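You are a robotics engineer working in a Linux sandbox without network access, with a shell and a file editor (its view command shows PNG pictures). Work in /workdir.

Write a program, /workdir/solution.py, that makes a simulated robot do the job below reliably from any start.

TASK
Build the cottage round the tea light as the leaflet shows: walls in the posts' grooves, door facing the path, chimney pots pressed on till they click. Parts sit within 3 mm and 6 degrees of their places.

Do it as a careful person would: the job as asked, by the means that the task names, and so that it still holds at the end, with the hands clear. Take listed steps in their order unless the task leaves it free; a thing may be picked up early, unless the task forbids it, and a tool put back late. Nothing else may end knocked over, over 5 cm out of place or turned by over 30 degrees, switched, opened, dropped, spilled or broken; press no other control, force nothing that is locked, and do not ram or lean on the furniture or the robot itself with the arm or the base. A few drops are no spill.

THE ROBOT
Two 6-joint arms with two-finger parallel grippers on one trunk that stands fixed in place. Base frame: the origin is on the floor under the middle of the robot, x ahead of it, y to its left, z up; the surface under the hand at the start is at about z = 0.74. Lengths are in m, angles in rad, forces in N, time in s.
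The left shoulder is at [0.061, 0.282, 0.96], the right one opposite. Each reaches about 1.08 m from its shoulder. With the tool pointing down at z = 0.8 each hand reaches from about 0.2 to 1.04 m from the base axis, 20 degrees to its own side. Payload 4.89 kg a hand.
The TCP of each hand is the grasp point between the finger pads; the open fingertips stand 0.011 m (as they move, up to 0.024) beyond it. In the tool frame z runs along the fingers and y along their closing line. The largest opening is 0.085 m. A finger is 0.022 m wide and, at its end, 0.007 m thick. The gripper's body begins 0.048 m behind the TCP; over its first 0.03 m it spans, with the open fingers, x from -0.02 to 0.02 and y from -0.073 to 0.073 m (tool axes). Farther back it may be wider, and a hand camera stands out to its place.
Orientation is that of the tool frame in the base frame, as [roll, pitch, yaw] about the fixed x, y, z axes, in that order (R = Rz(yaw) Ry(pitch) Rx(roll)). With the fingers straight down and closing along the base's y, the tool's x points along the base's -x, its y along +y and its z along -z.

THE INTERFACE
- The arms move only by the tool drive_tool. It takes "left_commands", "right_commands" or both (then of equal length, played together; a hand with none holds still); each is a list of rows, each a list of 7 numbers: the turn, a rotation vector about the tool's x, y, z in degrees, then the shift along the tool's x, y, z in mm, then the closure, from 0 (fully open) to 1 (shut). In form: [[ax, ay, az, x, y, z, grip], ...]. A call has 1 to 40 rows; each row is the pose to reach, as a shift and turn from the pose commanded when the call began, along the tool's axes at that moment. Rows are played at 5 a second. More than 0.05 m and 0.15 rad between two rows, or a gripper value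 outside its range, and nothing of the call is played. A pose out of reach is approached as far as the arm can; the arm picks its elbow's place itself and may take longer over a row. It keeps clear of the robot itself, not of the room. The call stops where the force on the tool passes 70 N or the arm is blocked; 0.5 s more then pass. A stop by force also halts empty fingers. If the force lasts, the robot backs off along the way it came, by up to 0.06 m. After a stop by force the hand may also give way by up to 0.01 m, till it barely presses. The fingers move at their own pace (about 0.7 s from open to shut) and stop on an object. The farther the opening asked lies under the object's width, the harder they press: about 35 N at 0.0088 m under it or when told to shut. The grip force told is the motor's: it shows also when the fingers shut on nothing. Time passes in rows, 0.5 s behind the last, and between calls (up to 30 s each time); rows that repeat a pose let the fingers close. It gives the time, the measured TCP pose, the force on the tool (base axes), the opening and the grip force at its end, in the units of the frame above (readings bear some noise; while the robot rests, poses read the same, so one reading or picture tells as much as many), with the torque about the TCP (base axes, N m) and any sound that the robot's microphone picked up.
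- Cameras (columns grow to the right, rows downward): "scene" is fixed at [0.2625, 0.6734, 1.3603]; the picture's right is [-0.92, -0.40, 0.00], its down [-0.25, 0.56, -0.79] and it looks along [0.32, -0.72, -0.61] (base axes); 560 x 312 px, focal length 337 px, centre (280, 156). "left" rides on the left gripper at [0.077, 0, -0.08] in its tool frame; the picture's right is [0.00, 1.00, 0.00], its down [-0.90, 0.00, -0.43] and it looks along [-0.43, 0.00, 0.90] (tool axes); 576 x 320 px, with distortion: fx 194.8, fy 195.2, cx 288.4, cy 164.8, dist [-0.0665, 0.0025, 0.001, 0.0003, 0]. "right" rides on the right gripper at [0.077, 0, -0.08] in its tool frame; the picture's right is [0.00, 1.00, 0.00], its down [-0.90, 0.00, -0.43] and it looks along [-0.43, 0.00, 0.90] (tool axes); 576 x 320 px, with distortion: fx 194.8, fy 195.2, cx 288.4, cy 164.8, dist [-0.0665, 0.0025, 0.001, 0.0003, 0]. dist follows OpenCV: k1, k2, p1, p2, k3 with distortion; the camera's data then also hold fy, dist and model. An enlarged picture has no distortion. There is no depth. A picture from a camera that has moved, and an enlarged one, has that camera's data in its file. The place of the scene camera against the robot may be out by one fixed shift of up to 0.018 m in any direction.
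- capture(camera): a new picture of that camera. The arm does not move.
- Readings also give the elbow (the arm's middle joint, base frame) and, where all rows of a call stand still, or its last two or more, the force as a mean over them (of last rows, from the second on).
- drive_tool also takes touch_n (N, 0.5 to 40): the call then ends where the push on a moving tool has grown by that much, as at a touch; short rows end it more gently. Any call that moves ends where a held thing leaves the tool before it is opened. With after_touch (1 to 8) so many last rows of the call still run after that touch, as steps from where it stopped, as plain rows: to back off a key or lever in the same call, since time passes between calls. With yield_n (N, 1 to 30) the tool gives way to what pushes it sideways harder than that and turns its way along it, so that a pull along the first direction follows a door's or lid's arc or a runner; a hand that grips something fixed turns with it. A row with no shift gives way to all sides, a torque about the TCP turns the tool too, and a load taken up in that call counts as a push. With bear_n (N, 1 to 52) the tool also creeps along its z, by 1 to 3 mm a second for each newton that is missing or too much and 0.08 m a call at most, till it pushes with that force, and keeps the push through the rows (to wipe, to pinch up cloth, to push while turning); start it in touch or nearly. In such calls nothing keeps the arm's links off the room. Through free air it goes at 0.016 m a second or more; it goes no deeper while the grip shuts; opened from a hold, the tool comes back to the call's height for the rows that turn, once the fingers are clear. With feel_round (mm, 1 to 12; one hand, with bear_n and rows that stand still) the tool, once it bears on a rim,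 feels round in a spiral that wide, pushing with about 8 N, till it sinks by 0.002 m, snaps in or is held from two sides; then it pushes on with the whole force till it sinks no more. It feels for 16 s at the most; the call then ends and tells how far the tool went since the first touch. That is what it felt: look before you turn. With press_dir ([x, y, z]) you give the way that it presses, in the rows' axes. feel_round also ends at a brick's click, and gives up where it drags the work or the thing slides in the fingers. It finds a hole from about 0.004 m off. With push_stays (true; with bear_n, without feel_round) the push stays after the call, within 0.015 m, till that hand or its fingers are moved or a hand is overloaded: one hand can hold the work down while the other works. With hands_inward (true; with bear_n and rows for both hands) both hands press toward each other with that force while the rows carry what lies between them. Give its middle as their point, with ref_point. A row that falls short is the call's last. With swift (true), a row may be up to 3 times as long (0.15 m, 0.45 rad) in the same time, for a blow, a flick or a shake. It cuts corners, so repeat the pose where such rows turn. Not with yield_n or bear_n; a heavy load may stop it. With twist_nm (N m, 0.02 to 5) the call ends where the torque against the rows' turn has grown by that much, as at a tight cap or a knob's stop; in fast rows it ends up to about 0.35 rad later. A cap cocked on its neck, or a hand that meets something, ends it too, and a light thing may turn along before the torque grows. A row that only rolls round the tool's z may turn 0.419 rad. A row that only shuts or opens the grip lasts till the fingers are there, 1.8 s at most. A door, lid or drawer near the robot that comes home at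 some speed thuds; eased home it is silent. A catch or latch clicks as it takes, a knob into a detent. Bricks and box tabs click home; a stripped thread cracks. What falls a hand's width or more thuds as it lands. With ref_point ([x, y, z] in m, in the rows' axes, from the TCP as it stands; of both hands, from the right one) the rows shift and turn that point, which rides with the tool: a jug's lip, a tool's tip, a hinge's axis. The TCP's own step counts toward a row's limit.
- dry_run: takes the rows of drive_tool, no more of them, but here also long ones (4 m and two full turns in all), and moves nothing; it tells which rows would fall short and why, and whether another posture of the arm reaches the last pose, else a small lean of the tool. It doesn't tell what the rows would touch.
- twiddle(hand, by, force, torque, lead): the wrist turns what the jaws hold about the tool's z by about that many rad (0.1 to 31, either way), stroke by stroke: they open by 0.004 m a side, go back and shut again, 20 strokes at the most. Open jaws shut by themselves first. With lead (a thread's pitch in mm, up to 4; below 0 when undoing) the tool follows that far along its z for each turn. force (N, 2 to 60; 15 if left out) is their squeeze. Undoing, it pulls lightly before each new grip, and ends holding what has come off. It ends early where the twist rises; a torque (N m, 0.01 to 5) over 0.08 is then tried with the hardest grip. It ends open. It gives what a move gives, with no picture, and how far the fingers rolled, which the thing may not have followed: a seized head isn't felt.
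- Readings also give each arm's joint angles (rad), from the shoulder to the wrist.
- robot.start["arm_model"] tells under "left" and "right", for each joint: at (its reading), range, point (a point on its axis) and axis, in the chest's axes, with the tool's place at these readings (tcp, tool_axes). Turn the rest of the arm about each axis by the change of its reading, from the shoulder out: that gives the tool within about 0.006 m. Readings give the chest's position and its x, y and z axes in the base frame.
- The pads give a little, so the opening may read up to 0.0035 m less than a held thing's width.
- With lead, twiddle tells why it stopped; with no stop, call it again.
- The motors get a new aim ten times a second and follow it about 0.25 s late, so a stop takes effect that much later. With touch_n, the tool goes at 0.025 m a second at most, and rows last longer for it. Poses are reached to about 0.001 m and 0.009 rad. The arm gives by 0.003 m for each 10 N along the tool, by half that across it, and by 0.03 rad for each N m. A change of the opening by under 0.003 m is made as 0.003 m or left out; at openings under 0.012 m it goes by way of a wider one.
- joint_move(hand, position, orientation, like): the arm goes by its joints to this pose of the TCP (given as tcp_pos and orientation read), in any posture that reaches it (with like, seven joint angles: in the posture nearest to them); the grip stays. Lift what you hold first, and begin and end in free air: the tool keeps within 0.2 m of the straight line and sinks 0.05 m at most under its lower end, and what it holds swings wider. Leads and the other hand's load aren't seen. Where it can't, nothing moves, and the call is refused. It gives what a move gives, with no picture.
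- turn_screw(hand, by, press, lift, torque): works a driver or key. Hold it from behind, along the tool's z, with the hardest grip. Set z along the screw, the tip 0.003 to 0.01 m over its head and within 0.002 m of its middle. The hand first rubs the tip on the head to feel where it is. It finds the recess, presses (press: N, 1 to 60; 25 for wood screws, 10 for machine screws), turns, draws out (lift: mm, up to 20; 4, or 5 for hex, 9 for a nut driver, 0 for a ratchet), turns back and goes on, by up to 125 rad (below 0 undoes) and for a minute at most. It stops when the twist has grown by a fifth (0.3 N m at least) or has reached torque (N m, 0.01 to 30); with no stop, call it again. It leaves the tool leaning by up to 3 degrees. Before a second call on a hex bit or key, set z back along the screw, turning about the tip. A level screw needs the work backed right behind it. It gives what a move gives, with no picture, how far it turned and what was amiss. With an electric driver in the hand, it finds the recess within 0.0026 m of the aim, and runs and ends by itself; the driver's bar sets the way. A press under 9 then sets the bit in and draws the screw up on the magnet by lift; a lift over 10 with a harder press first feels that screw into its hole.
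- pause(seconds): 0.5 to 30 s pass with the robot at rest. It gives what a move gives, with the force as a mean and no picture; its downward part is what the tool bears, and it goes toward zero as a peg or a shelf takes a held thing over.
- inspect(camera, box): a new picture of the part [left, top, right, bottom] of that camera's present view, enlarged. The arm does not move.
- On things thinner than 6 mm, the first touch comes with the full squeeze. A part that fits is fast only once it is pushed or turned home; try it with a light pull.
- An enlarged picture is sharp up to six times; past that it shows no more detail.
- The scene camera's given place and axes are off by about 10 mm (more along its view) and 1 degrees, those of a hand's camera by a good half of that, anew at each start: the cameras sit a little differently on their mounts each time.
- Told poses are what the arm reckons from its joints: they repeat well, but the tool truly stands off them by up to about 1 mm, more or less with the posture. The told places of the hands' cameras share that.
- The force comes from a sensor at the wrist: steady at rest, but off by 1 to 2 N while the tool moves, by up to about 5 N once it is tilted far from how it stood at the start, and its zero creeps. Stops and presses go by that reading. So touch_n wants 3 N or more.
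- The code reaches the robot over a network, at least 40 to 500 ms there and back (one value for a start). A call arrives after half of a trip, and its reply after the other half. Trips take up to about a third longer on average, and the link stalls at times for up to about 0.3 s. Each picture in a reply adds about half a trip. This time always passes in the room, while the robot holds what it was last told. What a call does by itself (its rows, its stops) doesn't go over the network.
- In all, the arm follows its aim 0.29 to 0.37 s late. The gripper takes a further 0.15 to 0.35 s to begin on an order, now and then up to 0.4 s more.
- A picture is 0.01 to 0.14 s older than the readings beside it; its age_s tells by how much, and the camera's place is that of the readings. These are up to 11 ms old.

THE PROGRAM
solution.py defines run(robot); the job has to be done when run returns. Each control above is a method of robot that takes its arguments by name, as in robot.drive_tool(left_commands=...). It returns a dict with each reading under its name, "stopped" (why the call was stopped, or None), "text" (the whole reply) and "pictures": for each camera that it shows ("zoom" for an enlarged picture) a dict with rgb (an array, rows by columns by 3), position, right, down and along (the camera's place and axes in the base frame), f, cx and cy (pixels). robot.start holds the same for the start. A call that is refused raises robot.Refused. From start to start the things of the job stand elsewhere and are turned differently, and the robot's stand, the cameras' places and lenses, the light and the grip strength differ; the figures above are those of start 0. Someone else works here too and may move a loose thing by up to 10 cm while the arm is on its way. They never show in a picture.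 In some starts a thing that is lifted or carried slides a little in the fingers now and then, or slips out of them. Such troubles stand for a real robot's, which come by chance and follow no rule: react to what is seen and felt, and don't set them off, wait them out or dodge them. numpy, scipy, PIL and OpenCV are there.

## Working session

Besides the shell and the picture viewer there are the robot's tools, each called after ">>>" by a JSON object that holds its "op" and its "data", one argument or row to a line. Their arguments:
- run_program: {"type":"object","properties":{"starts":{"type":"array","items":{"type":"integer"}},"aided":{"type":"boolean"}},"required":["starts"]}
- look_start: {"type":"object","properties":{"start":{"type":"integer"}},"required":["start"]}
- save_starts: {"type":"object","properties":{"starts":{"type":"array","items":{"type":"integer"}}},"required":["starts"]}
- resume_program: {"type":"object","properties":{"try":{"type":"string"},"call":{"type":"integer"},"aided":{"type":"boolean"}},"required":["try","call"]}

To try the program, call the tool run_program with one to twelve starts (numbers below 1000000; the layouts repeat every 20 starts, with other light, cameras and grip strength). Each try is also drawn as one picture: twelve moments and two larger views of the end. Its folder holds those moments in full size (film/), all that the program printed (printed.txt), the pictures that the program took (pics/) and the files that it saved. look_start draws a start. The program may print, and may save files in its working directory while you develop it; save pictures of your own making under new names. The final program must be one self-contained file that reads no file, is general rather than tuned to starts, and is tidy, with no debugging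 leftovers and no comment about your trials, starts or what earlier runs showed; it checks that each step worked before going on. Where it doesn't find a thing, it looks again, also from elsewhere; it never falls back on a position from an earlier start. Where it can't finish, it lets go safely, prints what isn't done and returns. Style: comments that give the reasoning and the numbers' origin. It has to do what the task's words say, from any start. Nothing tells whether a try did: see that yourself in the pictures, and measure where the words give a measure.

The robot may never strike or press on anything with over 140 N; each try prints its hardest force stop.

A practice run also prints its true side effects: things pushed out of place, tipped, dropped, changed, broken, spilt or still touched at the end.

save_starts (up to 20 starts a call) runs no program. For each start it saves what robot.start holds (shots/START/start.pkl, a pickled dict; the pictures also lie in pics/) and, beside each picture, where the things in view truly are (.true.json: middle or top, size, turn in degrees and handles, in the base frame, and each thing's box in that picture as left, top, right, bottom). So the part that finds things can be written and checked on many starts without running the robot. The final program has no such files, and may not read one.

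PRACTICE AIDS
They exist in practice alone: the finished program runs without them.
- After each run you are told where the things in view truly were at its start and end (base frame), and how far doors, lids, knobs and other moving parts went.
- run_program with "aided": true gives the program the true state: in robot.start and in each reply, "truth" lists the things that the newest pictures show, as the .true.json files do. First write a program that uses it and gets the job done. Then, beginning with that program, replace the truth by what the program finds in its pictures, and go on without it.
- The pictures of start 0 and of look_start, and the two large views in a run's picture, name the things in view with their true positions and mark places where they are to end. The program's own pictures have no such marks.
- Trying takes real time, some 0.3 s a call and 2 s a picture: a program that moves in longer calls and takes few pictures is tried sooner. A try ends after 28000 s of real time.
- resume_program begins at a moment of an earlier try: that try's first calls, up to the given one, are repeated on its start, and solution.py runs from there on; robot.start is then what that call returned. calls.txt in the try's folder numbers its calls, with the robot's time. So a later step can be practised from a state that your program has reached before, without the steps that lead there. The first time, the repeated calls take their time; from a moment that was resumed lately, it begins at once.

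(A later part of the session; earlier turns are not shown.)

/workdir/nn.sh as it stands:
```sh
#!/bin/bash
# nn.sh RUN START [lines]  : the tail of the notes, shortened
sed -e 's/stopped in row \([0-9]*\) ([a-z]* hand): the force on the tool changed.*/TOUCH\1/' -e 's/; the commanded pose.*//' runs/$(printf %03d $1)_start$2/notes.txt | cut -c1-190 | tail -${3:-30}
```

```bash
cd /workdir; grep -h "sits post" runs/023_*/notes.txt | cut -c1-140 | head -60; echo; ./nn.sh 23 101 2000 | grep -n -i -B12 -A14 "does not seem" | cut -c1-170 | head -70
```

```text
[103 210s] sits post [-0.26, 0.15, -0.05]m [-0.01, 0.09, -0.38] 0.86 [207, 93, 9, 121, 162]
[125 247s] sits post [0.22, -0.13, -0.1]m [-0.12, 0.03, -0.37] 0.81 [182, 151, 63, 96, 144]
[153 291s] sits post [0.02, -0.18, -0.19]m [-0.01, 0.02, 0.18] 0.87 [122, 34, -126, -37, 76]
[175 327s] sits post [0.06, 0.8, 0.12]m [0.1, -0.08, 0.46] 0.85 [140, 82, -61, -2, 95]
[105 200s] sits post [-0.43, 0.06, -0.53]m [-0.08, -0.16, -0.73] 0.84 [185, 85, 12, 113, 148]
[126 233s] sits post [0.14, -0.22, -0.49]m [0.15, -0.02, -0.35] 0.76 [145, 113, 44, 77, 108]
[146 264s] sits post [0.22, 0.38, -0.37]m [-0.21, 0.04, -0.34] 0.87 [109, 31, -122, -45, 72]
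[168 296s] sits post [-0.11, 0.39, -0.5]m [0.13, 0.17, 0.02] 0.83 [129, 76, -67, -15, 81]
[97 193s] sits post [-0.55, 0.23, -0.4]m [-0.02, -0.0, 0.73] 0.82 [162, 82, 3, 80, 120]
[119 229s] sits post [0.07, -0.39, -0.43]m [-0.07, 0.03, 0.12] 0.77 [139, 109, 55, 85, 99]
[140 264s] sits post [0.01, 0.31, -0.55]m [-0.07, -0.01, 0.16] 0.87 [108, 25, -119, -35, 66]
[162 298s] sits post [0.12, 0.34, 0.0]m [0.1, 0.11, 0.82] 0.82 [127, 71, -32, 24, 86]
[102 177s] sits post [-0.28, -0.09, -0.15]m [0.03, 0.1, -0.68] 0.83 [186, 92, 14, 111, 147]
[124 209s] sits post [0.25, -0.42, 0.04]m [-0.17, 0.09, -0.03] 0.81 [167, 137, 69, 97, 131]
[146 240s] sits post [-0.1, 0.34, -0.16]m [-0.01, -0.09, -0.16] 0.86 [113, 30, -106, -24, 71]
[165 268s] sits post [-0.27, 0.62, 0.15]m [0.15, 0.02, 0.47] 0.85 [144, 87, -18, 38, 101]
[471 1034s] sits post [-0.27, -0.23, 0.71]m [0.13, 0.09, 0.28] 0.85 [125, 81, -23, 21, 107]
[94 194s] sits post [-0.8, 0.05, -0.29]m [-0.04, 0.15, 0.64] 0.83 [184, 95, 14, 103, 138]
[116 230s] sits post [0.48, -0.38, -0.46]m [-0.04, -0.07, 0.91] 0.78 [162, 128, 57, 91, 121]
[137 263s] sits post [0.17, 0.29, -0.22]m [-0.08, 0.12, -0.17] 0.88 [119, 30, -104, -41, 72]
[159 297s] sits post [-0.04, 0.8, -0.08]m [0.11, -0.06, 0.04] 0.84 [136, 78, -42, 15, 91]
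[100 185s] sits post [-0.15, 0.47, -0.03]m [0.05, -0.0, -0.13] 0.86 [202, 94, 28, 136, 156]
[122 218s] sits post [0.3, -0.27, -0.18]m [-0.01, 0.08, -0.97] 0.81 [179, 144, 66, 103, 139]
[140 247s] sits post [0.18, 0.33, -0.34]m [-0.05, -0.03, 0.08] 0.87 [111, 43, -99, -32, 75]
[160 278s] sits post [-0.39, 0.42, -0.09]m [0.02, -0.01, 0.24] 0.86 [144, 91, -53, -1, 105]
[102 192s] sits post [-0.54, 0.35, 0.13]m [-0.0, 0.12, -0.76] 0.82 [175, 79, 0, 99, 128]
[124 225s] sits post [0.12, -0.42, 0.45]m [0.08, 0.02, -0.52] 0.75 [144, 122, 53, 82, 111]
[145 257s] sits post [0.2, -0.04, -0.51]m [0.18, -0.02, 0.33] 0.85 [109, 28, -121, -40, 64]
[167 289s] sits post [-0.35, 0.7, -0.27]m [0.13, -0.01, 0.29] 0.83 [134, 77, -64, -4, 89]
[100 187s] sits post [-0.61, 0.49, 0.08]m [0.08, 0.01, -0.55] 0.86 [236, 140, 39, 135, 193]
[120 221s] sits post [0.15, -0.34, 0.24]m [-0.05, 0.04, 0.29] 0.77 [155, 130, 55, 84, 123]
[138 252s] sits post [-0.11, 0.37, -0.08]m [0.07, -0.05, -0.96] 0.86 [108, 49, -75, -16, 64]
[160 286s] sits post [-0.41, 0.34, 0.01]m [0.15, -0.05, -0.37] 0.82 [131, 80, -29, 22, 85]
[100 178s] sits post [-0.63, -0.03, -0.25]m [-0.1, -0.12, -1.31] 0.83 [182, 78, 3, 108, 134]
[122 211s] sits post [-0.04, -0.28, -0.02]m [-0.11, 0.06, -1.09] 0.79 [167, 138, 56, 87, 128]
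[153 252s] sits post [0.45, -0.49, 0.63]m [-0.12, 0.03, 0.14] 0.75 [79, 32, -120, -61, 43]
[173 280s] sits post [-0.36, 0.71, 0.15]m [0.06, 0.02, -0.03] 0.81 [124, 72, -57, -2, 84]
[104 258s] sits post [-0.21, -0.04, -0.28]m [0.06, 0.04, 0.47] 0.84 [173, 91, 11, 90, 127]
[123 296s] sits post [0.33, -0.21, -0.27]m [0.09, 0.05, 0.59] 0.78 [151, 123, 65, 94, 116]
[155 354s] sits post [0.35, -0.32, -0.36]m [0.01, -0.07, -0.39] 0.88 [111, 30, -94, -14, 72]
[175 392s] sits post [-0.04, 0.62, -0.08]m [0.13, 0.12, -0.25] 0.85 [140, 84, -32, 25, 93]
[121 278s] sits post [-0.59, 0.23, -0.45]m [0.01, -0.1, 0.54] 0.82 [163, 82, 12, 102, 118]
[143 314s] sits post [0.12, -0.08, -0.1]m [0.05, 0.1, 0.24] 0.75 [136, 113, 60, 86, 96]
[165 351s] sits post [0.28, 1.07, -0.06]m [-0.25, 0.02, 0.14] 0.84 [98, 25, -92, -21, 59]
[184 382s] sits post [-0.09, 0.48, -0.12]m [0.04, 0.09, 0.68] 0.80 [118, 57, -69, -8, 72]
[102 208s] sits post [-0.27, 0.31, -0.22]m [0.05, 0.01, -0.0] 0.86 [206, 91, 13, 127, 165]
[124 244s] sits post [0.21, -0.13, -0.27]m [0.0, 0.03, 0.35] 0.79 [166, 139, 60, 88, 129]
[146 278s] sits post [-0.16, 0.1, -0.24]m [-0.06, -0.03, -0.4] 0.89 [116, 38, -118, -39, 74]
[178 325s] sits post [-0.29, 0.36, -0.47]m [0.19, 0.12, -0.42] 0.84 [137, 78, -67, -6, 92]

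20-[61 131s] last look tea light [0.01, -0.26, 0.06, 0.51, 3.6, -0.0]m 0.84
21-[64 136s] gripped 36.4m 37.0m [-0.44, -0.1, -0.33]m [0.1, 0.0, 0.4]
22-[68 144s] anchor [0.21, 0.06, 0.31]m
23-[68 144s] anchor [0.16, -0.52, -0.5]m
24-[68 144s] in hand [0.05, -0.88, -0.02]m [-0.33, -0.24, -0.0] 0.70
25-[70 147s] lined up [0.22, -0.2, 9.48]m [0.12, 0.41, 0.06]
26-[71 149s] sink 2.0m 2.1m [0.5, -0.3, 0.3] [0.03, 0.08, -0.01] None
27-[71 149s] sink 4.0m 2.1m [0.5, -0.3, 0.3] [0.03, 0.08, -0.01] False
28-[72 151s] sink -3.0m 0.7m [0.4, -0.7, 0.9] [0.11, 0.03, 0.0] TOUCH5
29-[76 154s] anchor [2.5, 2.25, 2.36]m
30-[76 154s] anchor [-0.16, -0.14, 0.1]m
31-[76 154s] sits tea light [-1.83, 3.53, 4.38]m [0.37, 0.42, 0.0] 0.46 [-29]
32:[76 154s] PRINT the tea light does not seem to sit in its place; trying again
33-[80 160s] base [0.14, 0.32, 0.18]m 30.5m 0.94
34-[82 164s] painted tea light 0.76
35-[86 171s] painted tea light 0.97
36-[86 171s] study tea light <[26.3, 0.2, 0.5] yaw -0.5 tilt 0.1> 0.92 79 inf
37-[86 171s] grasp post right 0.72 40.0m 0.0m [0.0, 0.0, 90.41] [0.0, 0.0, -0.0]m
38-[89 177s] last look post [-0.2, 0.1, 0.33, -1.09, 1.44, -6.99]m 0.83
39-[92 182s] gripped 18.0m 18.0m [0.19, -0.02, 0.38]m [0.2, 0.0, 0.1]
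40-[96 188s] anchor [0.08, -0.26, -0.13]m
41-[96 188s] anchor [0.25, -0.59, -0.39]m
42-[96 188s] in hand [0.23, -0.51, 0.09]m [0.27, 0.46, -0.69] 0.79
43-[98 191s] lined up [-0.14, -0.25, 2.98]m [-0.32, 0.26, -0.15]
44-[99 193s] sink 7.0m 7.1m [0.3, -0.4, 1.3] [-0.04, 0.06, 0.01] None
45-[100 194s] sink 4.0m 4.0m [0.3, 0.1, 0.3] [-0.04, 0.07, 0.02] None
46-[101 197s] sink -3.0m -0.6m [-0.2, -0.6, 4.7] [0.01, 0.1, 0.01] None
```

```bash
cd /workdir; cat src/i_job.py
```

```text
# ---------------------------------------------------------------- handling one part

def refit(views, shape, guess, spreads, others, axes, give=0.0):
    """Fits with the narrow spread, and with the wider ones too unless that fit is a very good one."""
    fits = []
    for spread in spreads:
        fits.append(fit_pose(views, shape, guess, spread, others, axes, give))
        if fits[-1].support > 0.72:
            break
    return max(fits, key=lambda result: result.support)


def pick(room, part, grasp):
    """Takes the part, after a last look from just above it."""
    arm, kind, t = grasp.arm, part.kind, grasp.tool
    height = approach_height(kind, grasp.start, t, grasp.opening)
    part.tried.append(grasp)
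    part.missed += 1
    arm.set_gap(grasp.opening)
    room.travel(arm, pose(at=way_up(t) * height) @ t)

    view = arm.look(carry(grasp.start, kind.shape.corners))
    spin = 0.2 if kind.round and tilt(grasp.start) < 5 else 1
    spreads = [(d, d, 0.2 * d, 0.2 * d, 0.2 * d, spin * d) for d in (1.5, 3.5)]
    seen = refit([view], kind.shape, grasp.start, spreads, room.things(part),
                 level_axes(grasp.start, kind.shape))
    note("last look", kind.name, seen.x, seen.support)
    if seen.support < SURE - 0.03:
        raise Gone(f"the {kind.name} has moved")
    part.pose, t = seen.pose, seen.pose @ inverse(grasp.grip)
    arm.correct(pose(at=way_up(t) * height) @ t)
    if grasp.opening - grasp.width < 8 * MM:
        arm.settle(pose(at=way_up(t) * height) @ t, np.array([0, 0, finger_tip(grasp.opening)]))
    if arm.slide(t[:3, 3] - arm.tool[:3, 3], 5 * MM, touch_n=5):
        short = arm.tool[2, 3] - t[2, 3]
        note("touched", short, arm.force)
        arm.slide(way_up(t) * (height if short > 3 * MM else 1 * MM), 10 * MM)
        if short > 3 * MM:
            raise Gone(f"the fingers met something on their way down to the {kind.name}")

    arm.set_gap(max(0.0, grasp.width - 11 * MM))  # the full squeeze comes at 9 mm under the width
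    note("gripped", arm.gap, grasp.width, (inverse(t) @ arm.tool)[:3, 3], arm.force)
    if not max(grasp.width - 4 * MM, 2 * MM) < arm.gap < grasp.width + 2 * MM:
        arm.set_gap(grasp.opening)
        arm.slide(way_up(t) * height, 10 * MM)
        raise Gone(f"the fingers did not close on the {kind.name} as they should")
    arm.held, part.seat, part.missed = (part, inverse(arm.tool) @ seen.pose), grasp.seat, 0
    part.lose()
    arm.slide(grasp.lift, 5 * MM)


def sight(arm, points, landmarks, others):
    """Pictures of the points from the working hand and from the idle one, both set on the landmarks."""
    views = [arm.look(points), arm.twin.look(points, 20 * MM)]
    for view in views:
        anchor(view, landmarks, others)
        note("anchor", view.mend[:3, 3])
    return views


def measure_grip(room, grasp, landmarks):
    """Finds how the part lies in the hand, as against the landmarks round its place; False if it can't."""
    arm = grasp.arm
    part, grip = arm.held
    shape = part.kind.shape
    points = np.vstack([carry(arm.tool @ grip, shape.corners), grasp.seat[:3, 3] + UP * part.kind.entry])
    views = sight(arm, points, landmarks, room.things() + [(shape, arm.tool @ grip)])
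    tool = views[0].tool
    # The pads fix the part across the closing line; along them it can slide and swing.
    spreads = [(d, 1.2, d, 0.7, 1.5 * d, 0.7) for d in (1.5, 4, 8)]
    pads = tool @ shift(z=finger_tip(grasp.width) - 8 * MM)
    seen = refit(views, shape, tool @ grip, spreads, room.things(), pads, give=0.25)
    note("in hand", seen.x[:3], np.degrees(seen.x[3:6]), seen.support)
    if seen.support > SURE - 0.07:
        arm.held = (part, inverse(arm.tool) @ seen.pose)
    return seen.support > SURE - 0.07


# Where a part is tried, one after the other: along and across its seat (mm). Sockets and grooves
# have about 0.6 mm of play to each side.
TAPS = [(0, 0), (0, 0), (0, 0.8), (0, -0.8), (0.9, 0), (-0.9, 0), (0, 0), (0, 1.6), (0, -1.6)]


def push_home(room, grasp, landmarks):
    """Lines the held part up over its seat and slides it in, by feel."""
    arm, seat = grasp.arm, grasp.seat
    kind = arm.held[0].kind
    foot = np.array([0, 0, kind.shape.corners[:, 2].min()])
    clear = kind.entry + HOVER

    def height():
        return (arm.tool @ arm.held[1])[2, 3] - seat[2, 3]

    def sink(to, step, touch_n):
        stopped = height() - to > 0.5 * MM and arm.slide(-UP * (height() - to), step, touch_n=touch_n)
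        note("sink", to, height(), arm.force, arm.reply[arm.side + "_wrist_torque"], stopped)
        return not stopped

    room.travel(arm, lifted(seat, clear) @ inverse(arm.held[1]))
    for along, across in TAPS:
        if not measure_grip(room, grasp, landmarks):
            # Another stretch of background often helps.
            arm.slide(UP * 12 * MM, 6 * MM)
            if not measure_grip(room, grasp, landmarks):
                raise Trouble(f"the {kind.name} can't be made out in the hand")
        grip = arm.held[1]
        target = seat @ shift(along * MM, across * MM, kind.entry + 3 * MM) @ inverse(grip)
        if angle_between(target[:3, 2], arm.tool[:3, 2]) > 4:
            # It has swung in the fingers: right it up here, and measure again.
            room.go(arm, lifted(target, HOVER))
            continue
        arm.settle(target, carry(grip, foot))
        note("lined up", carry(inverse(seat) @ arm.tool @ grip, foot), np.degrees(vector_of(inverse(seat) @ arm.tool @ grip)))
        # A gentle first touch, a quicker slide, and a gentle end on the seat.
        if sink(kind.entry - 4 * MM, 1 * MM, 3 if kind in WALLS else 5):
            if sink(max(4 * MM, grasp.short), 5 * MM, 8) and not grasp.short:
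                sink(-3 * MM, 1 * MM, 5)
        # A pot stops 2 mm short, where its catch begins.
        if height() < grasp.short + (4.5 if kind is CHIMNEY_POT else 2.5) * MM:
            return
        arm.slide(UP * (clear - height()), 5 * MM)
    raise Trouble(f"the {kind.name} does not go into its place")


def let_go(arm):
    part, grip = arm.held
    part.pose, arm.held = arm.tool @ grip, None
    arm.set_gap(min(arm.gap + LET_GO, WIDEST))
    arm.slide(way_up(arm.tool) * RETREAT, 10 * MM)


def set_down(room, arm, rest):
    """Lowers the held part at rest till it touches, and lets go. It has to be found anew."""
    part, grip = arm.held
    room.travel(arm, lifted(rest, 1.5 * HOVER) @ inverse(grip))
    arm.slide(-UP * 2.5 * HOVER, 3 * MM, touch_n=3.5)
    let_go(arm)
    room.rest(arm)
    part.lose()


def put_away(room, arm):
    """Frees a hand: sets the part down on a free spot on its side, or failing that straight below."""
    part, grip = arm.held
    kind, t = part.kind, arm.tool @ grip
    middle = carry(t, kind.shape.middle)
    spots = [spot for spot in free_spots(kind, room.things()) if spot[1] * arm.sign > 0]
    for spot in sorted(spots[:6], key=lambda spot: np.linalg.norm(spot - middle)):
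        for lie in (t, on_ground(kind, t)):
            rest = resting(kind, lie, spot)
            if (room.leeway(arm, rest @ inverse(grip), arm.gap, room.things(), SNUG) >= SNUG
                    and room.route(arm, lifted(rest, 1.5 * HOVER) @ inverse(grip), MARGIN, room.things())):
                return set_down(room, arm, rest)
    arm.slide(-UP * (middle[2] - TABLE_Z * MM), 5 * MM, touch_n=3.5)
    let_go(arm)
    part.lose()


def recover(room):
    """Empties the hands and draws both arms back, as far as that can be done."""
    for arm in room.arms:
        for step in ([put_away] if arm.held else []) + [Room.rest]:
            try:
                step(room, arm)
            except Trouble as trouble:
                print(f"{trouble}, while drawing back")


def press(arm):
    """Pushes straight down till a click is heard, then eases off. The catch takes some 20 N."""
    clicks, z = arm.clicks, arm.tool[2, 3]
    # The arm gives about 2 N for each millimetre; if the hand sinks 5 mm, it is sliding off.
    while arm.clicks == clicks and arm.force[2] < 36 and arm.tool[2, 3] > z - 5 * MM:
        if arm.slide(-UP * 4 * MM, 1 * MM):
            break
        note("press", arm.tool[2, 3] - z, arm.force, arm.reply.get("heard"))
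    arm.slide(UP * (arm.tool[2, 3] - arm.aim[2, 3]), 2 * MM)


def press_on(room, arm, part):
    """Presses a pot that stands on its stud home with the shut fingertips; True if it clicks."""
    top, clicks = carry(part.pose, (0, 0, POT_HIGH * MM)), arm.clicks
    arm.set_gap(0.0)
    down = arm.within_reach(pose(DOWN[:3, :3], top + UP * 0.05), top)
    # Flat fingertips keep the pot straight; leaning ones have to meet it with their very edge.
    edge = np.sign(np.round(-down[2, 0], 2)) * 11 * MM
    over = pose(down[:3, :3], top + UP * 10 * MM) @ shift(-edge, 0, -finger_tip(0.0))
    room.travel(arm, over)
    arm.correct(over)
    arm.slide(-UP * 14 * MM, 2 * MM, touch_n=5)
    note("on pot", arm.tool[:3, 3] - over[:3, 3], arm.force)
    press(arm)
    arm.slide(UP * 25 * MM, 10 * MM)
    arm.set_gap(WIDEST / 2)
    return arm.clicks > clicks


def confirm(room, arm, part, seat, landmarks):
    """Looks whether the part sits as it should, now that the fingers are off it."""
    shape = part.kind.shape
    part.pose = seat
    views = sight(arm, carry(seat, shape.corners), landmarks, room.things())
    spreads = [(d, d, 1.5 * d, d, d, 0 if part.kind.round else 2) for d in (0.4, 1, 2)]
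    # A post looks much the same each way round, or on its head, so those ways are tried as well.
    ways = [turn("z", a) for a in SQUARE] + [shift(z=POST_HIGH * MM) @ turn("z", 90) @ OVER]
    seen, *rivals = [refit(views, shape, seat @ way, spreads, room.things(part), seat, give=0.3)
                     for way in (ways if part.kind is CORNER_POST else ways[:1])]
    note("sits", part.kind.name, seen.x[:3], np.degrees(seen.x[3:6]), seen.support, [round(merit(f)) for f in [seen] + rivals])
    if any(merit(rival) > merit(seen) for rival in rivals):
        raise Gone("the post stands the wrong way round")
    # The task allows 3 mm and 6 degrees; the rest is left for the error of this look.
    if (seen.support < SURE - 0.1 or np.linalg.norm(seen.x[:3]) > 2.6 * MM
            or np.linalg.norm(seen.x[3:6]) > np.radians(4.5)):
        raise Gone(f"the {part.kind.name} does not seem to sit in its place")
    part.pose = seat @ pose(rot_of([0, 0, seen.x[5]]), (*seen.x[:2], 0))


def in_place(kind, t, seat):
    """Whether a part at t has been let go, or has fallen, into its seat. A pot may be yet to press."""
    off = carry(inverse(seat) @ t, kind.shape.middle) - kind.shape.middle
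    if kind in WALLS:
        off[0] /= 3  # the grooves hide its ends, and leave it next to no play that way
    turns = [np.linalg.norm(vector_of(inverse(t) @ seat @ turn("z", spin))) for spin in kind.spins]
    return (np.linalg.norm(off) < (4.5 if kind is CHIMNEY_POT else 2.6) * MM
            and (tilt(t) if kind.round else np.degrees(min(turns))) < 4.5)


def stage(room, part, seats, later):
    """Moves a part to a free spot from where it can be taken to its seat; False if there's no way."""
    grasp = choose_staging(room, part, seats, later)
    if grasp:
        note("stage", part.kind.name, grasp.arm.side, grasp.cost, grasp.opening, grasp.seat)
        pick(room, part, grasp)
        set_down(room, grasp.arm, grasp.seat)
        part.tried.remove(grasp)
    return bool(grasp)


def move_aside(room, part, seat, later):
    """Stages a part whose turn has not come yet, and finds it again; False if there's no way."""
    try:
        if not stage(room, part, [seat], later):
            return False
    except Trouble as trouble:
        print(trouble)
        recover(room)
        part.lose()
    search(room, [part])
    return True


def shove(room, part):
    """Pushes a part that no grasp suits out into the open; False if the fingers can't get behind it."""
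    choice = choose_shove(room, part)
    if choice:
        arm, t, push = choice
        note("shove", part.kind.name, arm.side, t, push)
        part.barred.append(push)
        part.missed = 0
        room.rest(arm)
        arm.set_gap(0.0)
        room.travel(arm, t @ shift(z=-RETREAT))
        arm.correct(t @ shift(z=-RETREAT))
        if not arm.slide(t[:3, 2] * RETREAT, 5 * MM, touch_n=4):
            if not arm.slide(push, 3 * MM, touch_n=5):
                part.barred[-1] = -push
            part.pose = pose(at=(arm.tool - t)[:3, 3]) @ part.pose
            arm.slide(-unit(push) * 4 * MM, 4 * MM)
        arm.slide(-t[:3, 2] * RETREAT, 10 * MM)
        room.rest(arm)
        part.lose()
    return bool(choice)


def regrip(room, part, seat, landmarks):
    """For a part that no one grasp takes to its seat: sets it down between; False if that fails too."""
    things = room.things(part)
    if part.kind is CORNER_POST:
        # The socket is square, so the post can wait in it with its grooves turned the wrong way.
        sockets = [seat @ turn("z", a) for a in SQUARE]
        grasp = choose_grasp(room, part.kind, part.pose, sockets, things, part.tried)
        if grasp:
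            carry_out(room, part, grasp, landmarks)
            return True
    return stage(room, part, [seat], things)


def make_room(room, part):
    """For a part that the hands can't get at: moves a neighbour away, or else pushes the part."""
    beside = [other for other in room.parts if other.kind.round and not other.seated and other is not part
              and other.pose is not None and np.linalg.norm(other.middle - part.middle) < 0.13]
    beside.sort(key=lambda other: np.linalg.norm(other.middle - part.middle))
    if not (any(move_aside(room, other, other.pose, room.things(other)) for other in beside[:2])
            or shove(room, part)):
        raise Gone(f"the {part.kind.name} lies where the hands can't take it")


def carry_out(room, part, grasp, landmarks):
    note("grasp", part.kind.name, grasp.arm.side, grasp.cost, grasp.opening, grasp.short, np.degrees(vector_of(grasp.start @ inverse(grasp.grip) @ DOWN)), np.degrees(vector_of(grasp.seat @ inverse(grasp.grip) @ DOWN)))
    pick(room, part, grasp)
    push_home(room, grasp, landmarks)
    if part.kind is CHIMNEY_POT:
        press(grasp.arm)  # the pads keep it straight, but a weak grip may let it slide
    let_go(grasp.arm)
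    if part.kind is CHIMNEY_POT:
        part.pose = grasp.seat
    else:
        confirm(room, grasp.arm, part, grasp.seat, landmarks)


def mind_base(room):
    """The board is loose. If it has been nudged, the work frame is moved along with it."""
    views = [arm.look(BASE.corners, 20 * MM) for arm in room.arms]
    seen = refit(views, BASE, HERE, [(d, d, 0.5, 0, 0, 0.3 * d) for d in (2, 6)], movable(room.things()),
                 HERE, give=0.5)
    note("base", seen.x[:3], np.degrees(seen.x[5]), seen.support)
    # The arms' own errors stay under 2 mm.
    if seen.support > SURE and np.abs(carry(seen.pose, BASE.corners) - BASE.corners).max() > 2.5 * MM:
        for arm in room.arms:
            arm.frame = inverse(seen.pose) @ arm.frame


def put(room, part, locate, can_wait=False):
    """Gets a part into its seat, finding it anew whenever it has moved or fallen.

    locate(part) gives the seat and the landmarks round it. With can_wait, a part that is not found
    or that the hands can't get at is left for later.
    """
    kind, clicks = part.kind, room.clicks
    for _ in range(10):
        if part.pose is None and not search(room, [part]):
            if can_wait:
                return
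            raise Stuck(f"the {kind.name} is nowhere to be seen")
        try:
            seat, landmarks = locate(part)
            if not in_place(kind, part.pose, seat):
                if part.missed > 2 and shove(room, part):
                    continue
                grasp = choose_grasp(room, kind, part.pose, [seat], room.things(part), part.tried)
                if not grasp:
                    if not regrip(room, part, seat, landmarks):
                        # More walls would only shut in what has fallen between the posts.
                        if can_wait and np.linalg.norm(part.middle[:2] - HOUSE[:2]) > 0.065:
                            return
                        make_room(room, part)
                    continue
                carry_out(room, part, grasp, landmarks)
            if kind is CHIMNEY_POT:
                arm = part.tried[-1].arm if part.tried else room.right
                if room.clicks == clicks and not press_on(room, arm, part):
                    raise Gone("the chimney pot has not clicked")
                confirm(room, arm, part, seat, landmarks)
            part.seated = True
            return
        except Trouble as trouble:
            print(f"{trouble}; trying again")
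            recover(room)
            mind_base(room)
            if isinstance(trouble, Gone):
                part.lose()
    raise Stuck(f"the {kind.name} could not be put in its place")


def put_all(room, parts, locate):
    """Puts the parts of one step in turn. One that has fallen among the others waits till they are gone."""
    for can_wait in (True, False):
        for part in parts:
            if not part.seated:
                put(room, part, locate, can_wait)


# ---------------------------------------------------------------- the job

def post_at(room, seat):
    """The post that has been put in that socket, or None."""
    return next((part for part in room.parts if part.kind is CORNER_POST and part.seated
                 and np.linalg.norm(part.pose[:2, 3] - seat[:2, 3]) < 10 * MM), None)


def post_seat(room):
    """The first free socket. The far ones come first, so that no hand reaches over a near post."""
    return next(seat for seat in POST_SEATS if not post_at(room, seat)), [(BASE, HERE)]


def wall_seat(room, pair):
    """A wall's seat and landmarks. The posts have more play than the grooves, so they are measured."""
    posts, shown, views = [post_at(room, seat) for seat in POST_SEATS], [], []
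    for post, seat in zip(posts, POST_SEATS):
        post.pose = seat
    tops = np.array([carry(seat, (0, 0, POST_HIGH * MM)) for seat in POST_SEATS])
    # A wall that has fallen against a post tips it, but the post rights itself once that is taken.
    fallen = bodies(part for part in room.parts if part.kind in WALLS and not part.seated)
    alone = [POST.clearance(seat, fallen, 5 * MM) >= 5 * MM for seat in POST_SEATS]
    # A post that leans still shows up to half of its edges; the more views, the surer their mean.
    for lean, bar in ((5, 0.62), (15, 0.58), (15, 0.54)):
        views.append(room.observe(room.left, tops, lean, 0.18, views, posts, 22 * MM))
        anchor(views[-1], [(POST, post.pose) for post in posts], room.things())
        spreads = [(d, d, 0, 0, 0, 2) for d in (0.6, 1.2)]
        fits = [refit(views[-1:], POST, seat, spreads, room.things(post), None)
                for post, seat in zip(posts, POST_SEATS)]
        for post, seen in zip(posts, fits):
            note("post", seen.pose, seen.support)
            post.pose = seen.pose if seen.support > SURE else post.pose
        shown.append([seen.support for seen in fits])
        amiss = (np.mean(shown, 0) < bar) & alone
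        if all(fits[i].support > SURE for i in pair) and not amiss.any():
            break
    if amiss.any():
        for post in itertools.compress(posts, amiss):
            post.seated = False
            post.lose()
        put_all(room, posts, lambda _: post_seat(room))
        raise Gone("a post was not seen standing in its socket")
    return between(*[posts[i].pose for i in pair]), [(POST, posts[i].pose) for i in pair]


def between(a, b):
    """The seat of a wall: midway between the grooves that posts at a and b turn to each other."""
    ends = [min(carry(p, [(6.5 * MM, 0, 0), (0, 6.5 * MM, 0)]),
                key=lambda groove: np.linalg.norm(groove - q[:3, 3])) for p, q in ((a, b), (b, a))]
    along = ends[1] - ends[0]
    return pose(at=np.mean(ends, 0)) @ turn("z", np.degrees(np.arctan2(along[1], along[0])))


# The leaflet's order: tea light; posts with their grooves inwards; plain wall at the back, window
# walls at the sides, door wall facing the path; roof; chimney pots; fir tree.
POST_SEATS = [shift(x * MM, y * MM) @ turn("z", yaw) for (x, y), yaw in zip(SOCKETS, (180, 90, -90, 0))]
WALL_POSTS = ((0, 1), (1, 3), (0, 2), (2, 3))
ROOF_SEAT = pose(at=HOUSE)
TREE_SEAT = shift(*np.array(TREE_SOCKET) * MM)


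def stud_seat(roof, far):
    """The seat of the far or the near chimney pot, with the roof at that pose."""
    return roof @ shift(STUD_X * MM * np.sign(roof[0, 0]) * (1 if far else -1), 0, RIDGE_TOP * MM)


def clear_site(room, parts, seats):
    """Moves aside those of the last parts that the finished cottage would shut in."""
    cottage = [(ROOF, ROOF_SEAT)] + [(POST, t) for t in POST_SEATS]
    cottage += [(PLAIN, between(POST_SEATS[a], POST_SEATS[b])) for a, b in WALL_POSTS]
    for part, seat in zip(parts, seats):
        if part.pose is not None and np.linalg.norm(part.pose[:2, 3] - HOUSE[:2]) < 0.16:
            later = FIXED + cottage + bodies(other for other in parts if other is not part)
            grasp = choose_grasp(room, part.kind, part.pose, [seat], later)
            if not grasp or grasp.cost > 5 + 7 * (tilt(part.pose) > 45):
                move_aside(room, part, seat, later)


def roof_seat(room):
    return ROOF_SEAT, [(BASE, HERE)] + [(POST, post_at(room, seat).pose) for seat in POST_SEATS]


def mind(room, part, locate, riders=()):
    """Looks whether a part still sits right, and else puts it back. Its riders go along with it."""
    recover(room)
    try:
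        confirm(room, room.left, part, *locate(part))
    except Trouble as trouble:
        print(trouble)
        for lost in (part, *riders):
            lost.lose()
        part.seated = False
        put(room, part, locate)
        for pot in riders:
            pot.pose = stud_seat(part.pose, pot.last[0] > HOUSE[0])


def build(room):
    find_base(room)
    measure_base(room, room.left)
    room.right.frame = room.left.frame
    find_walls(room, room.left)
    measure_base(room, room.right)
    find_posts(room, room.right)

    light, roof, tree = Part(TEA_LIGHT), Part(COTTAGE_ROOF), Part(FIR_TREE)
    pots = [Part(CHIMNEY_POT), Part(CHIMNEY_POT)]
    posts = [part for part in reversed(room.parts) if part.kind is CORNER_POST]
    walls = [part for part in room.parts if part.kind in WALLS]
    room.parts += [roof, light, *pots, tree]
    search(room, [part for part in room.parts if part.pose is None])
    clear_site(room, [*pots, tree], [stud_seat(ROOF_SEAT, True), stud_seat(ROOF_SEAT, False), TREE_SEAT])

    def mind_roof():
        mind(room, roof, lambda _: roof_seat(room), [pot for pot in pots if pot.seated])

    def groove_seat(wall):
        return wall_seat(room, WALL_POSTS[walls.index(wall)])

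    def pot_seat(pot):
        if pot.tried:  # a try has failed, maybe close to the roof
            mind_roof()
        return stud_seat(roof.pose, pot is pots[0]), [(ROOF, roof.pose)]

    put(room, light, lambda _: (shift(HOUSE_X * MM), [(BASE, HERE)]))
    put_all(room, posts, lambda _: post_seat(room))
    put_all(room, walls, groove_seat)
    if any(len(wall.tried) > 1 for wall in walls):  # a mishap with one may have upset another
        for wall in walls:
            mind(room, wall, groove_seat)
    put(room, roof, lambda _: roof_seat(room))
    for pot in pots:
        put(room, pot, pot_seat)
    put(room, tree, lambda _: (TREE_SEAT, [(BASE, HERE)]))
    mind_roof()


def run(robot):
    room = Room(robot)
    try:
        build(room)
        print("The cottage is built.")
    except Exception as trouble:  # whatever it is, the hands have to be emptied and drawn back
        left = ", ".join(part.kind.name for part in room.parts if not part.seated) or "all parts"
        print(f"Not finished: {trouble}. Not in place: {left}.")
    recover(room)
```

```bash
cd /workdir; cat src/a_geometry.py src/b_kit.py
```

```text
"""Builds the cottage round the tea light, in the leaflet's order.

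Each hand camera is first calibrated on the cottage's base, which also fixes the work frame. The
parts are found by their colour, and measured by laying models of their edges on enlarged pictures.
A part is then gripped, measured again in the hand against the landmarks round its seat, slid in by
feel, and looked at once the fingers are off it. Whatever has moved, slipped or fallen is searched
for anew; if no grasp suits it as it lies, it is first set down elsewhere or pushed into the open.
"""
import copy
import functools
import heapq
import itertools

import cv2
import numpy as np
from scipy import ndimage
from scipy.optimize import least_squares
from scipy.sparse.csgraph import dijkstra
from scipy.spatial import ConvexHull
from scipy.spatial.transform import Rotation

MM = 0.001
UP = np.array([0.0, 0.0, 1.0])
HERE = np.eye(4)  # the pose of what is fixed in the work frame


class Trouble(Exception):
    """A step did not work out; the text says what was seen or felt."""


class Gone(Trouble):
    """A part is not where it was thought to be."""


class Stuck(Exception):
    """Trying again has not helped; the job can't go on."""


# ---------------------------------------------------------------- poses (4 x 4 matrices, metres)

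def pose(rot=np.eye(3), at=(0, 0, 0)):
    t = np.eye(4)
    t[:3, :3], t[:3, 3] = rot, at
    return t


def shift(x=0.0, y=0.0, z=0.0):
    return pose(at=(x, y, z))


def rot_of(vector):
    return cv2.Rodrigues(np.array(vector, float))[0]


def vector_of(rot):
    return Rotation.from_matrix(rot[:3, :3]).as_rotvec()


def turn(axis, degrees):
    return pose(rot_of(np.eye(3)["xyz".index(axis)] * np.radians(degrees)))


def inverse(t):
    return pose(t[:3, :3].T, -t[:3, :3].T @ t[:3, 3])


def carry(t, points):
    return np.asarray(points) @ t[:3, :3].T + t[:3, 3]


def nudged(t, x, pivot):
    """t shifted by x[:3] and turned by the rotation vector x[3:] about the point pivot."""
    rot = rot_of(x[3:6])
    return pose(rot, pivot + x[:3] - rot @ pivot) @ t


def unit(v):
    return v / np.maximum(np.linalg.norm(v, axis=-1, keepdims=True), 1e-12)


def angle_between(a, b):
    return np.degrees(np.arccos(np.clip(unit(a) @ unit(b), -1, 1)))


def rot_onto(a, b):
    """The shortest rotation that takes direction a to direction b."""
    axis = np.cross(a, b)
    if np.linalg.norm(axis) < 1e-9:
        axis = np.cross(a, [0.6, 0.8, 0.0])
    return rot_of(unit(axis) * np.radians(angle_between(a, b)))


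def heading(t):
    return np.degrees(np.arctan2(t[1, 0], t[0, 0]))


def wrapped(degrees):
    return (degrees + 180.0) % 360.0 - 180.0


# ---------------------------------------------------------------- shapes

class Solid:
    """A convex body, as corners, bounding planes and the directions of its edges."""

    def __init__(self, corners_mm):
        self.corners = np.array(corners_mm, float) * MM
        hull = ConvexHull(self.corners)
        planes = np.unique(hull.equations.round(7), axis=0)
        self.normals, self.offsets = planes[:, :3], planes[:, 3]
        creases = np.cross(hull.equations[:, None, :3], hull.equations[hull.neighbors, :3])
        creases = unit(creases[np.linalg.norm(creases, axis=2) > 1e-3])
        self.edges = np.unique((creases * np.sign(creases @ [3.1, 1.7, 1])[:, None]).round(3), axis=0)
        self.middle = (self.corners.min(0) + self.corners.max(0)) / 2
        self.radius = np.linalg.norm(self.corners - self.middle, axis=1).max()

    def distance(self, points):
        """Distance to the farthest plane: never more than the true one, negative inside."""
        return (points @ self.normals.T + self.offsets).max(1)

    def gap(self, other, t, enough):
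        """The widest slab that fits between this body and the other one, which stands at t."""
        corners, rot = carry(t, other.corners), t[:3, :3]
        found = ((corners @ self.normals.T).min(0) + self.offsets).max()
        if found < enough:
            crossed = np.cross(self.edges[:, None], other.edges @ rot.T).reshape(-1, 3)
            axes = np.vstack([other.normals @ rot.T, unit(crossed[np.abs(crossed).max(1) > 1e-6])])
            mine, theirs = self.corners @ axes.T, corners @ axes.T
            found = max(found, (mine.min(0) - theirs.max(0)).max(), (theirs.min(0) - mine.max(0)).max())
        return found

    def hides(self, points, eye, margin):
        """Which sight lines from eye to the points pass through the body, grown by margin."""
        start = self.normals @ eye + self.offsets - margin
        slope = (points - eye) @ self.normals.T
        slope[np.abs(slope) < 1e-12] = 1e-12
        cut = -start / slope
        enter = np.where(slope < 0, cut, 0.0).max(1)
        leave = np.where(slope > 0, cut, 1.0).min(1)
        return np.maximum(enter, 0.0) < np.minimum(leave, 1.0)


def box(xs, ys, zs):
    return Solid(list(itertools.product(xs, ys, zs)))


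def drum(*profile, at=(0, 0)):
    """A convex turned body from (radius, height) pairs in mm."""
    a = np.arange(20) * np.pi / 10
    return Solid([(at[0] + r * c, at[1] + r * s, z)
                  for r, z in profile for c, s in zip(np.cos(a), np.sin(a))])


def loop(outline, z):
    """The edges of a level polygon."""
    return [((*a, z), (*b, z)) for a, b in zip(outline, outline[1:] + outline[:1])]


def oblong(half_x, half_y, x=0.0, y=0.0):
    return [(x + i * half_x, y + j * half_y) for i, j in ((-1, -1), (1, -1), (1, 1), (-1, 1))]


def prism(outline, low, high):
    return loop(outline, low) + loop(outline, high) + [((*p, low), (*p, high)) for p in outline]


class Shape:
    """A rigid thing: convex solids for collisions and hiding, and the edges that a camera sees.

    Edges are straight lines, circles (x, y, radius, z) and the outlines of cone pieces
    (x, y, radius, z, radius, z), all in mm in the thing's own frame.
    """

    def __init__(self, solids, lines=(), circles=(), cones=()):
        self.solids = solids
        self.lines = np.array(lines, float).reshape(-1, 2, 3) * MM
        self.circles = np.array(circles, float).reshape(-1, 4) * MM
        self.cones = np.array(cones, float).reshape(-1, 6) * MM
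        self.corners = np.vstack([s.corners for s in solids])
        self.middle = (self.corners.min(0) + self.corners.max(0)) / 2
        self.radius = np.linalg.norm(self.corners - self.middle, axis=1).max()
        self.middles = np.array([s.middle for s in solids])
        self.radii = np.array([s.radius for s in solids])

    def clearance(self, t, things, enough):
        """The least gap, up to enough, between this shape at t and the (shape, pose) things."""
        for other, at in things:
            here = inverse(at) @ t
            if np.linalg.norm(carry(here, self.middle) - other.middle) > self.radius + other.radius + enough:
                continue
            middles = carry(here, self.middles)
            for solid in other.solids:
                for i in np.flatnonzero(solid.distance(middles) - self.radii < enough):
                    enough = min(enough, solid.gap(self.solids[i], here, enough))
        return enough

    def hides(self, points, eye, margin):
        hidden = np.zeros(len(points), bool)
        rays = unit(points - eye)
        for solid in self.solids:
            near = np.linalg.norm(np.cross(rays, solid.middle - eye), axis=1) < solid.radius + margin
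            if near.any():
                hidden[near] |= solid.hides(points[near], eye, margin)
        return hidden

    def edge_points(self, eye, spacing):
        """Points along the edges that show from eye, and the edges' directions there."""
        lines = list(self.lines)
        for x, y, r0, z0, r1, z1 in self.cones:
            # The outline runs where the cone's normal is square to the sight line.
            reach = np.hypot(eye[0] - x, eye[1] - y)
            cosine = (r0 + (r1 - r0) * (eye[2] - z0) / (z1 - z0)) / max(reach, 1e-9)
            for side in (-1, 1) if abs(cosine) < 1 else ():
                a = np.arctan2(eye[1] - y, eye[0] - x) + side * np.arccos(cosine)
                lines.append(np.array([(x + r * np.cos(a), y + r * np.sin(a), z)
                                       for r, z in ((r0, z0), (r1, z1))]))
        points, along = [], []
        for a, b in lines:
            n = max(1, round(np.linalg.norm(b - a) / spacing))
            points.append(a + np.outer((np.arange(n) + 0.5) / n, b - a))
            along.append(np.tile(unit(b - a), (n, 1)))
        for x, y, r, z in self.circles:
            a = np.linspace(0, 2 * np.pi, max(8, round(2 * np.pi * r / spacing)), endpoint=False)
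            points.append(np.c_[x + r * np.cos(a), y + r * np.sin(a), np.full(len(a), z)])
            along.append(np.c_[-np.sin(a), np.cos(a), np.zeros(len(a))])
        points, along = np.vstack(points), np.vstack(along)
        shown = ~self.hides(points, eye, -0.12 * MM)
        return points[shown], along[shown]


def turned(profile, circles=()):
    """A turned part from its outline, (radius, height) pairs from the foot up."""
    pieces = [(a, b) for a, b in zip(profile, profile[1:]) if b[1] > a[1]]
    return Shape([drum(a, b) for a, b in pieces],
                 circles=[(0, 0, r, z) for r, z in circles],
                 cones=[(0, 0, *a, *b) for a, b in pieces])


# ---------------------------------------------------------------- the kit and the hand
# All sizes are in mm and were measured on the parts with the hand cameras. Every part has its
# origin in the middle of the face that it rests on in the cottage, with z up.

# The base: origin in the middle of its top, the path runs out towards -x.
BASE_HIGH = 15
BOARD_HIGH = 11
HOUSE_X = 26
SOCKETS = [(HOUSE_X + 38 * i, 46 * j) for i in (1, -1) for j in (1, -1)]
TREE_SOCKET = (-68, -46)
# The sockets' dark mouths lie 1.2 mm down, under a chamfer.
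BASE = Shape([box((-91.7, 91.7), (-71.7, 71.7), (-BASE_HIGH, -1.5))],
             lines=loop(oblong(91.7, 71.7), 0) + loop(oblong(4.35, 4.35, *TREE_SOCKET), -1.2)
             + [e for x, y in SOCKETS for e in loop(oblong(5.25, 5.25, x, y), -1.2)])

# A post has grooves in its +x and +y faces and a square peg under its shoulder.
GROOVE = 2.65
POST_HIGH = 75
POST_OUTLINE = [(-9, -9), (9, -9), (9, -GROOVE), (4, -GROOVE), (4, GROOVE), (9, GROOVE), (9, 9),
                (GROOVE, 9), (GROOVE, 4), (-GROOVE, 4), (-GROOVE, 9), (-9, 9)]
POST = Shape([box(xs, ys, (0, POST_HIGH)) for xs, ys in
              (((-9, 4), (-9, 4)), ((-9, 9), (-9, -GROOVE)), ((-9, -GROOVE), (-9, 9)),
               ((GROOVE, 9), (GROOVE, 9)))] + [box((-5, 5), (-5, 5), (-11, 0))],
             lines=prism(POST_OUTLINE, 0, POST_HIGH) + prism(oblong(5, 5), -9, 0))

WALL_HIGH = 74


def wall_shape(half, panel=None):
    """A wall runs along its x. panel is the (half width, foot, top) of its door or window."""
    lines = prism(oblong(half, 2), 0, WALL_HIGH)
    if panel:
        x, low, high = panel
        corners = [(-x, low), (-x, high), (x, high), (x, low)]
        sides = list(zip(corners, corners[1:] + corners[:1]))[:4 if low else 3]
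        lines += [((a[0], y, a[1]), (b[0], y, b[1])) for a, b in sides for y in (-2, 2)]
    return Shape([box((-half, half), (-2, 2), (0, WALL_HIGH))], lines=lines)


PLAIN, WINDOW, DOOR = wall_shape(41), wall_shape(33, (14, 18.5, 55.5)), wall_shape(41, (13, 0, 46.4))

# The roof: ridge along x. Its frame hangs 5 mm down round the posts; origin on the ceiling.
RIDGE_FOOT, RIDGE_TOP = 42.8, 57
STUD_X = 44
ROOF = Shape([box((-53.5, 53.5), (-62, 62), (-5, 5)),
              Solid([(x, s * y, z) for x in (-55.5, 55.5) for s in (-1, 1)
                     for y, z in ((64.5, 4.5), (63.5, 3), (7, RIDGE_FOOT))]),
              box((-56.5, 56.5), (-6.9, 6.9), (RIDGE_FOOT - 1, RIDGE_TOP))]
             + [drum((2.8, RIDGE_TOP), (2.8, 64.5), (1.3, 68), at=(x, 0)) for x in (-STUD_X, STUD_X)],
             lines=prism(oblong(56.5, 6.9), RIDGE_FOOT, RIDGE_TOP) + loop(oblong(53.5, 62), -5)
             + [((x, s * 6.9, RIDGE_FOOT), (x, s * 61, 6.8)) for x in (-55.5, 55.5) for s in (-1, 1)],
             circles=[(x, 0, 2.8, RIDGE_TOP) for x in (-STUD_X, STUD_X)],
             cones=[(x, 0, 2.8, RIDGE_TOP, 2.8, 64.5) for x in (-STUD_X, STUD_X)])

POT_HIGH = 21.7
POT = turned([(8.8, 0), (8.5, 18), (9.15, 18), (9.15, POT_HIGH)],
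             circles=[(8.8, 0), (3.2, 0), (9.15, 18), (9.15, POT_HIGH), (5.9, POT_HIGH)])
LIGHT = turned([(18.3, 0), (18.4, 18), (2.5, 18), (4.9, 25), (2.9, 31), (0.7, 36.3)],
               circles=[(18.3, 0), (18.4, 18)])
TREE = turned([(4, -10), (4, 0), (7.5, 0), (7.5, 8), (14, 8), (14, 20), (10, 30), (11.5, 30),
               (6, 44), (7.7, 44), (0.7, 60)], circles=[(7.5, 0), (14, 8)])


# The board holds the base, a rack of posts, slots for the walls and an empty stand. The leaflet
# leans behind it and is loose, so nothing may brush it.
BOARD_Z, TABLE_Z = -BASE_HIGH, -BASE_HIGH - BOARD_HIGH
RACK = [(x, -140, -3) for x in (-90, -32, 26, 84)]
SLOTS = [(x, 158, BOARD_Z) for x in (-110, -35, 45, 110)]
TABLE = Shape([box((-900, 900), (-1200, 1200), (-200, TABLE_Z)),
               box((-155, 155), (-380, 380), (-200, BOARD_Z))])
BOARD = Shape([box((-153, 153), (-378, 378), (BOARD_Z - 1, BOARD_Z))])
PATH = Shape([Solid([(x, y + side, z) for x, y in ((-92, 16), (-8, -3))
                     for side in (-16, 16) for z in (-1, 0)])])
PLATE = Shape([box((-91.7, 91.7), (-71.7, 71.7), (BOARD_Z, 0))])
HOLDERS = Shape([drum((23, 0), (23, 6), at=(HOUSE_X, 0)),
                 box((-105, 99), (-154, -126), (BOARD_Z, -3)),
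                 box((20, 40), (-335, -315), (BOARD_Z, -3))]
                + [box((i * 68, i * 99), (j * 48, j * 79), (BOARD_Z, -3))
                   for i in (-1, 1) for j in (-1, 1)]
                + [box((x - 8, x + 8), (y - 47, y + 47), (BOARD_Z, -3)) for x, y, _ in SLOTS])
LEAFLET = Shape([Solid([(x, y, z) for y in (-210, 210)
                        for x, z in ((160, TABLE_Z), (345, 240), (350, 240), (350, TABLE_Z))])])
# Past the board's ends lie other people's things: tall ones at the back, low ones at the front.
NEIGHBOURS = Shape([box((20, 400), (-1200, -452), (TABLE_Z, 95)),
                    box((150, 400), (-1200, -500), (TABLE_Z, 250)),
                    box((-170, 20), (-1200, -505), (TABLE_Z, -10)),
                    box((-140, 80), (425, 700), (TABLE_Z, 20)),
                    box((80, 400), (400, 700), (TABLE_Z, 50))])


def finger_tip(gap):
    """How far the fingertips stand beyond the TCP: they swing on links 57 mm long."""
    return np.sqrt(0.057 ** 2 - (gap / 2 - 0.006) ** 2) - 0.0327


def lowest_point(t, gap):
    """The lowest point of the pads with the tool at t, taken midway between the two."""
    outline = hand_shape(gap).solids[1].corners * (1, 0, 1)
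    points = carry(t, outline)
    return points[points[:, 2] < points[:, 2].min() + 0.01 * MM].mean(0)


def hand_shape(gap, in_view=False):
    """The hand in the tool frame with the fingers so far apart; or just what its camera sees."""
    return _hand_shape(round(gap / MM) / 2, in_view)


@functools.cache
def _hand_shape(half, in_view):
    tip = finger_tip(2 * half * MM) / MM
    solids = [box((-21, 21), (-41, 41), (-100, -46))]
    for s in (-1, 1):
        pad = [(x * w, s * y, z) for x in (-1, 1) for y in (half, half + 7)
               for w, z in ((6.5, tip), (9.8, tip - 1.5), (11, tip - 5), (11, tip - 38))]
        links = [(x, s * y, z) for x in (-19, 19) for y, z in
                 ((half + 2, tip - 42), (half + 14, tip - 37), (half + 34, tip - 44),
                  (half + 37, tip - 54), (61 + half / 4, -60 - half / 2), (64 + half / 4, -95), (10, -95))]
        back = box((-8, 8), (s * (half + 7), s * (half + 14)), (tip - 42, tip - 6))
        solids += [Solid(pad), Solid(links), back]
    if not in_view:
        camera = [(x, y, z) for y in (-22, 22) for x, z in
                  ((62, -91), (82, -80), (98, -112), (80, -121), (38, -130), (38, -118))]
        solids += [drum((39, -240), (39, -94)), box((-58, -28), (-19, 19), (-129, -80)),
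                   Solid(camera)]
    return Shape(solids)
```

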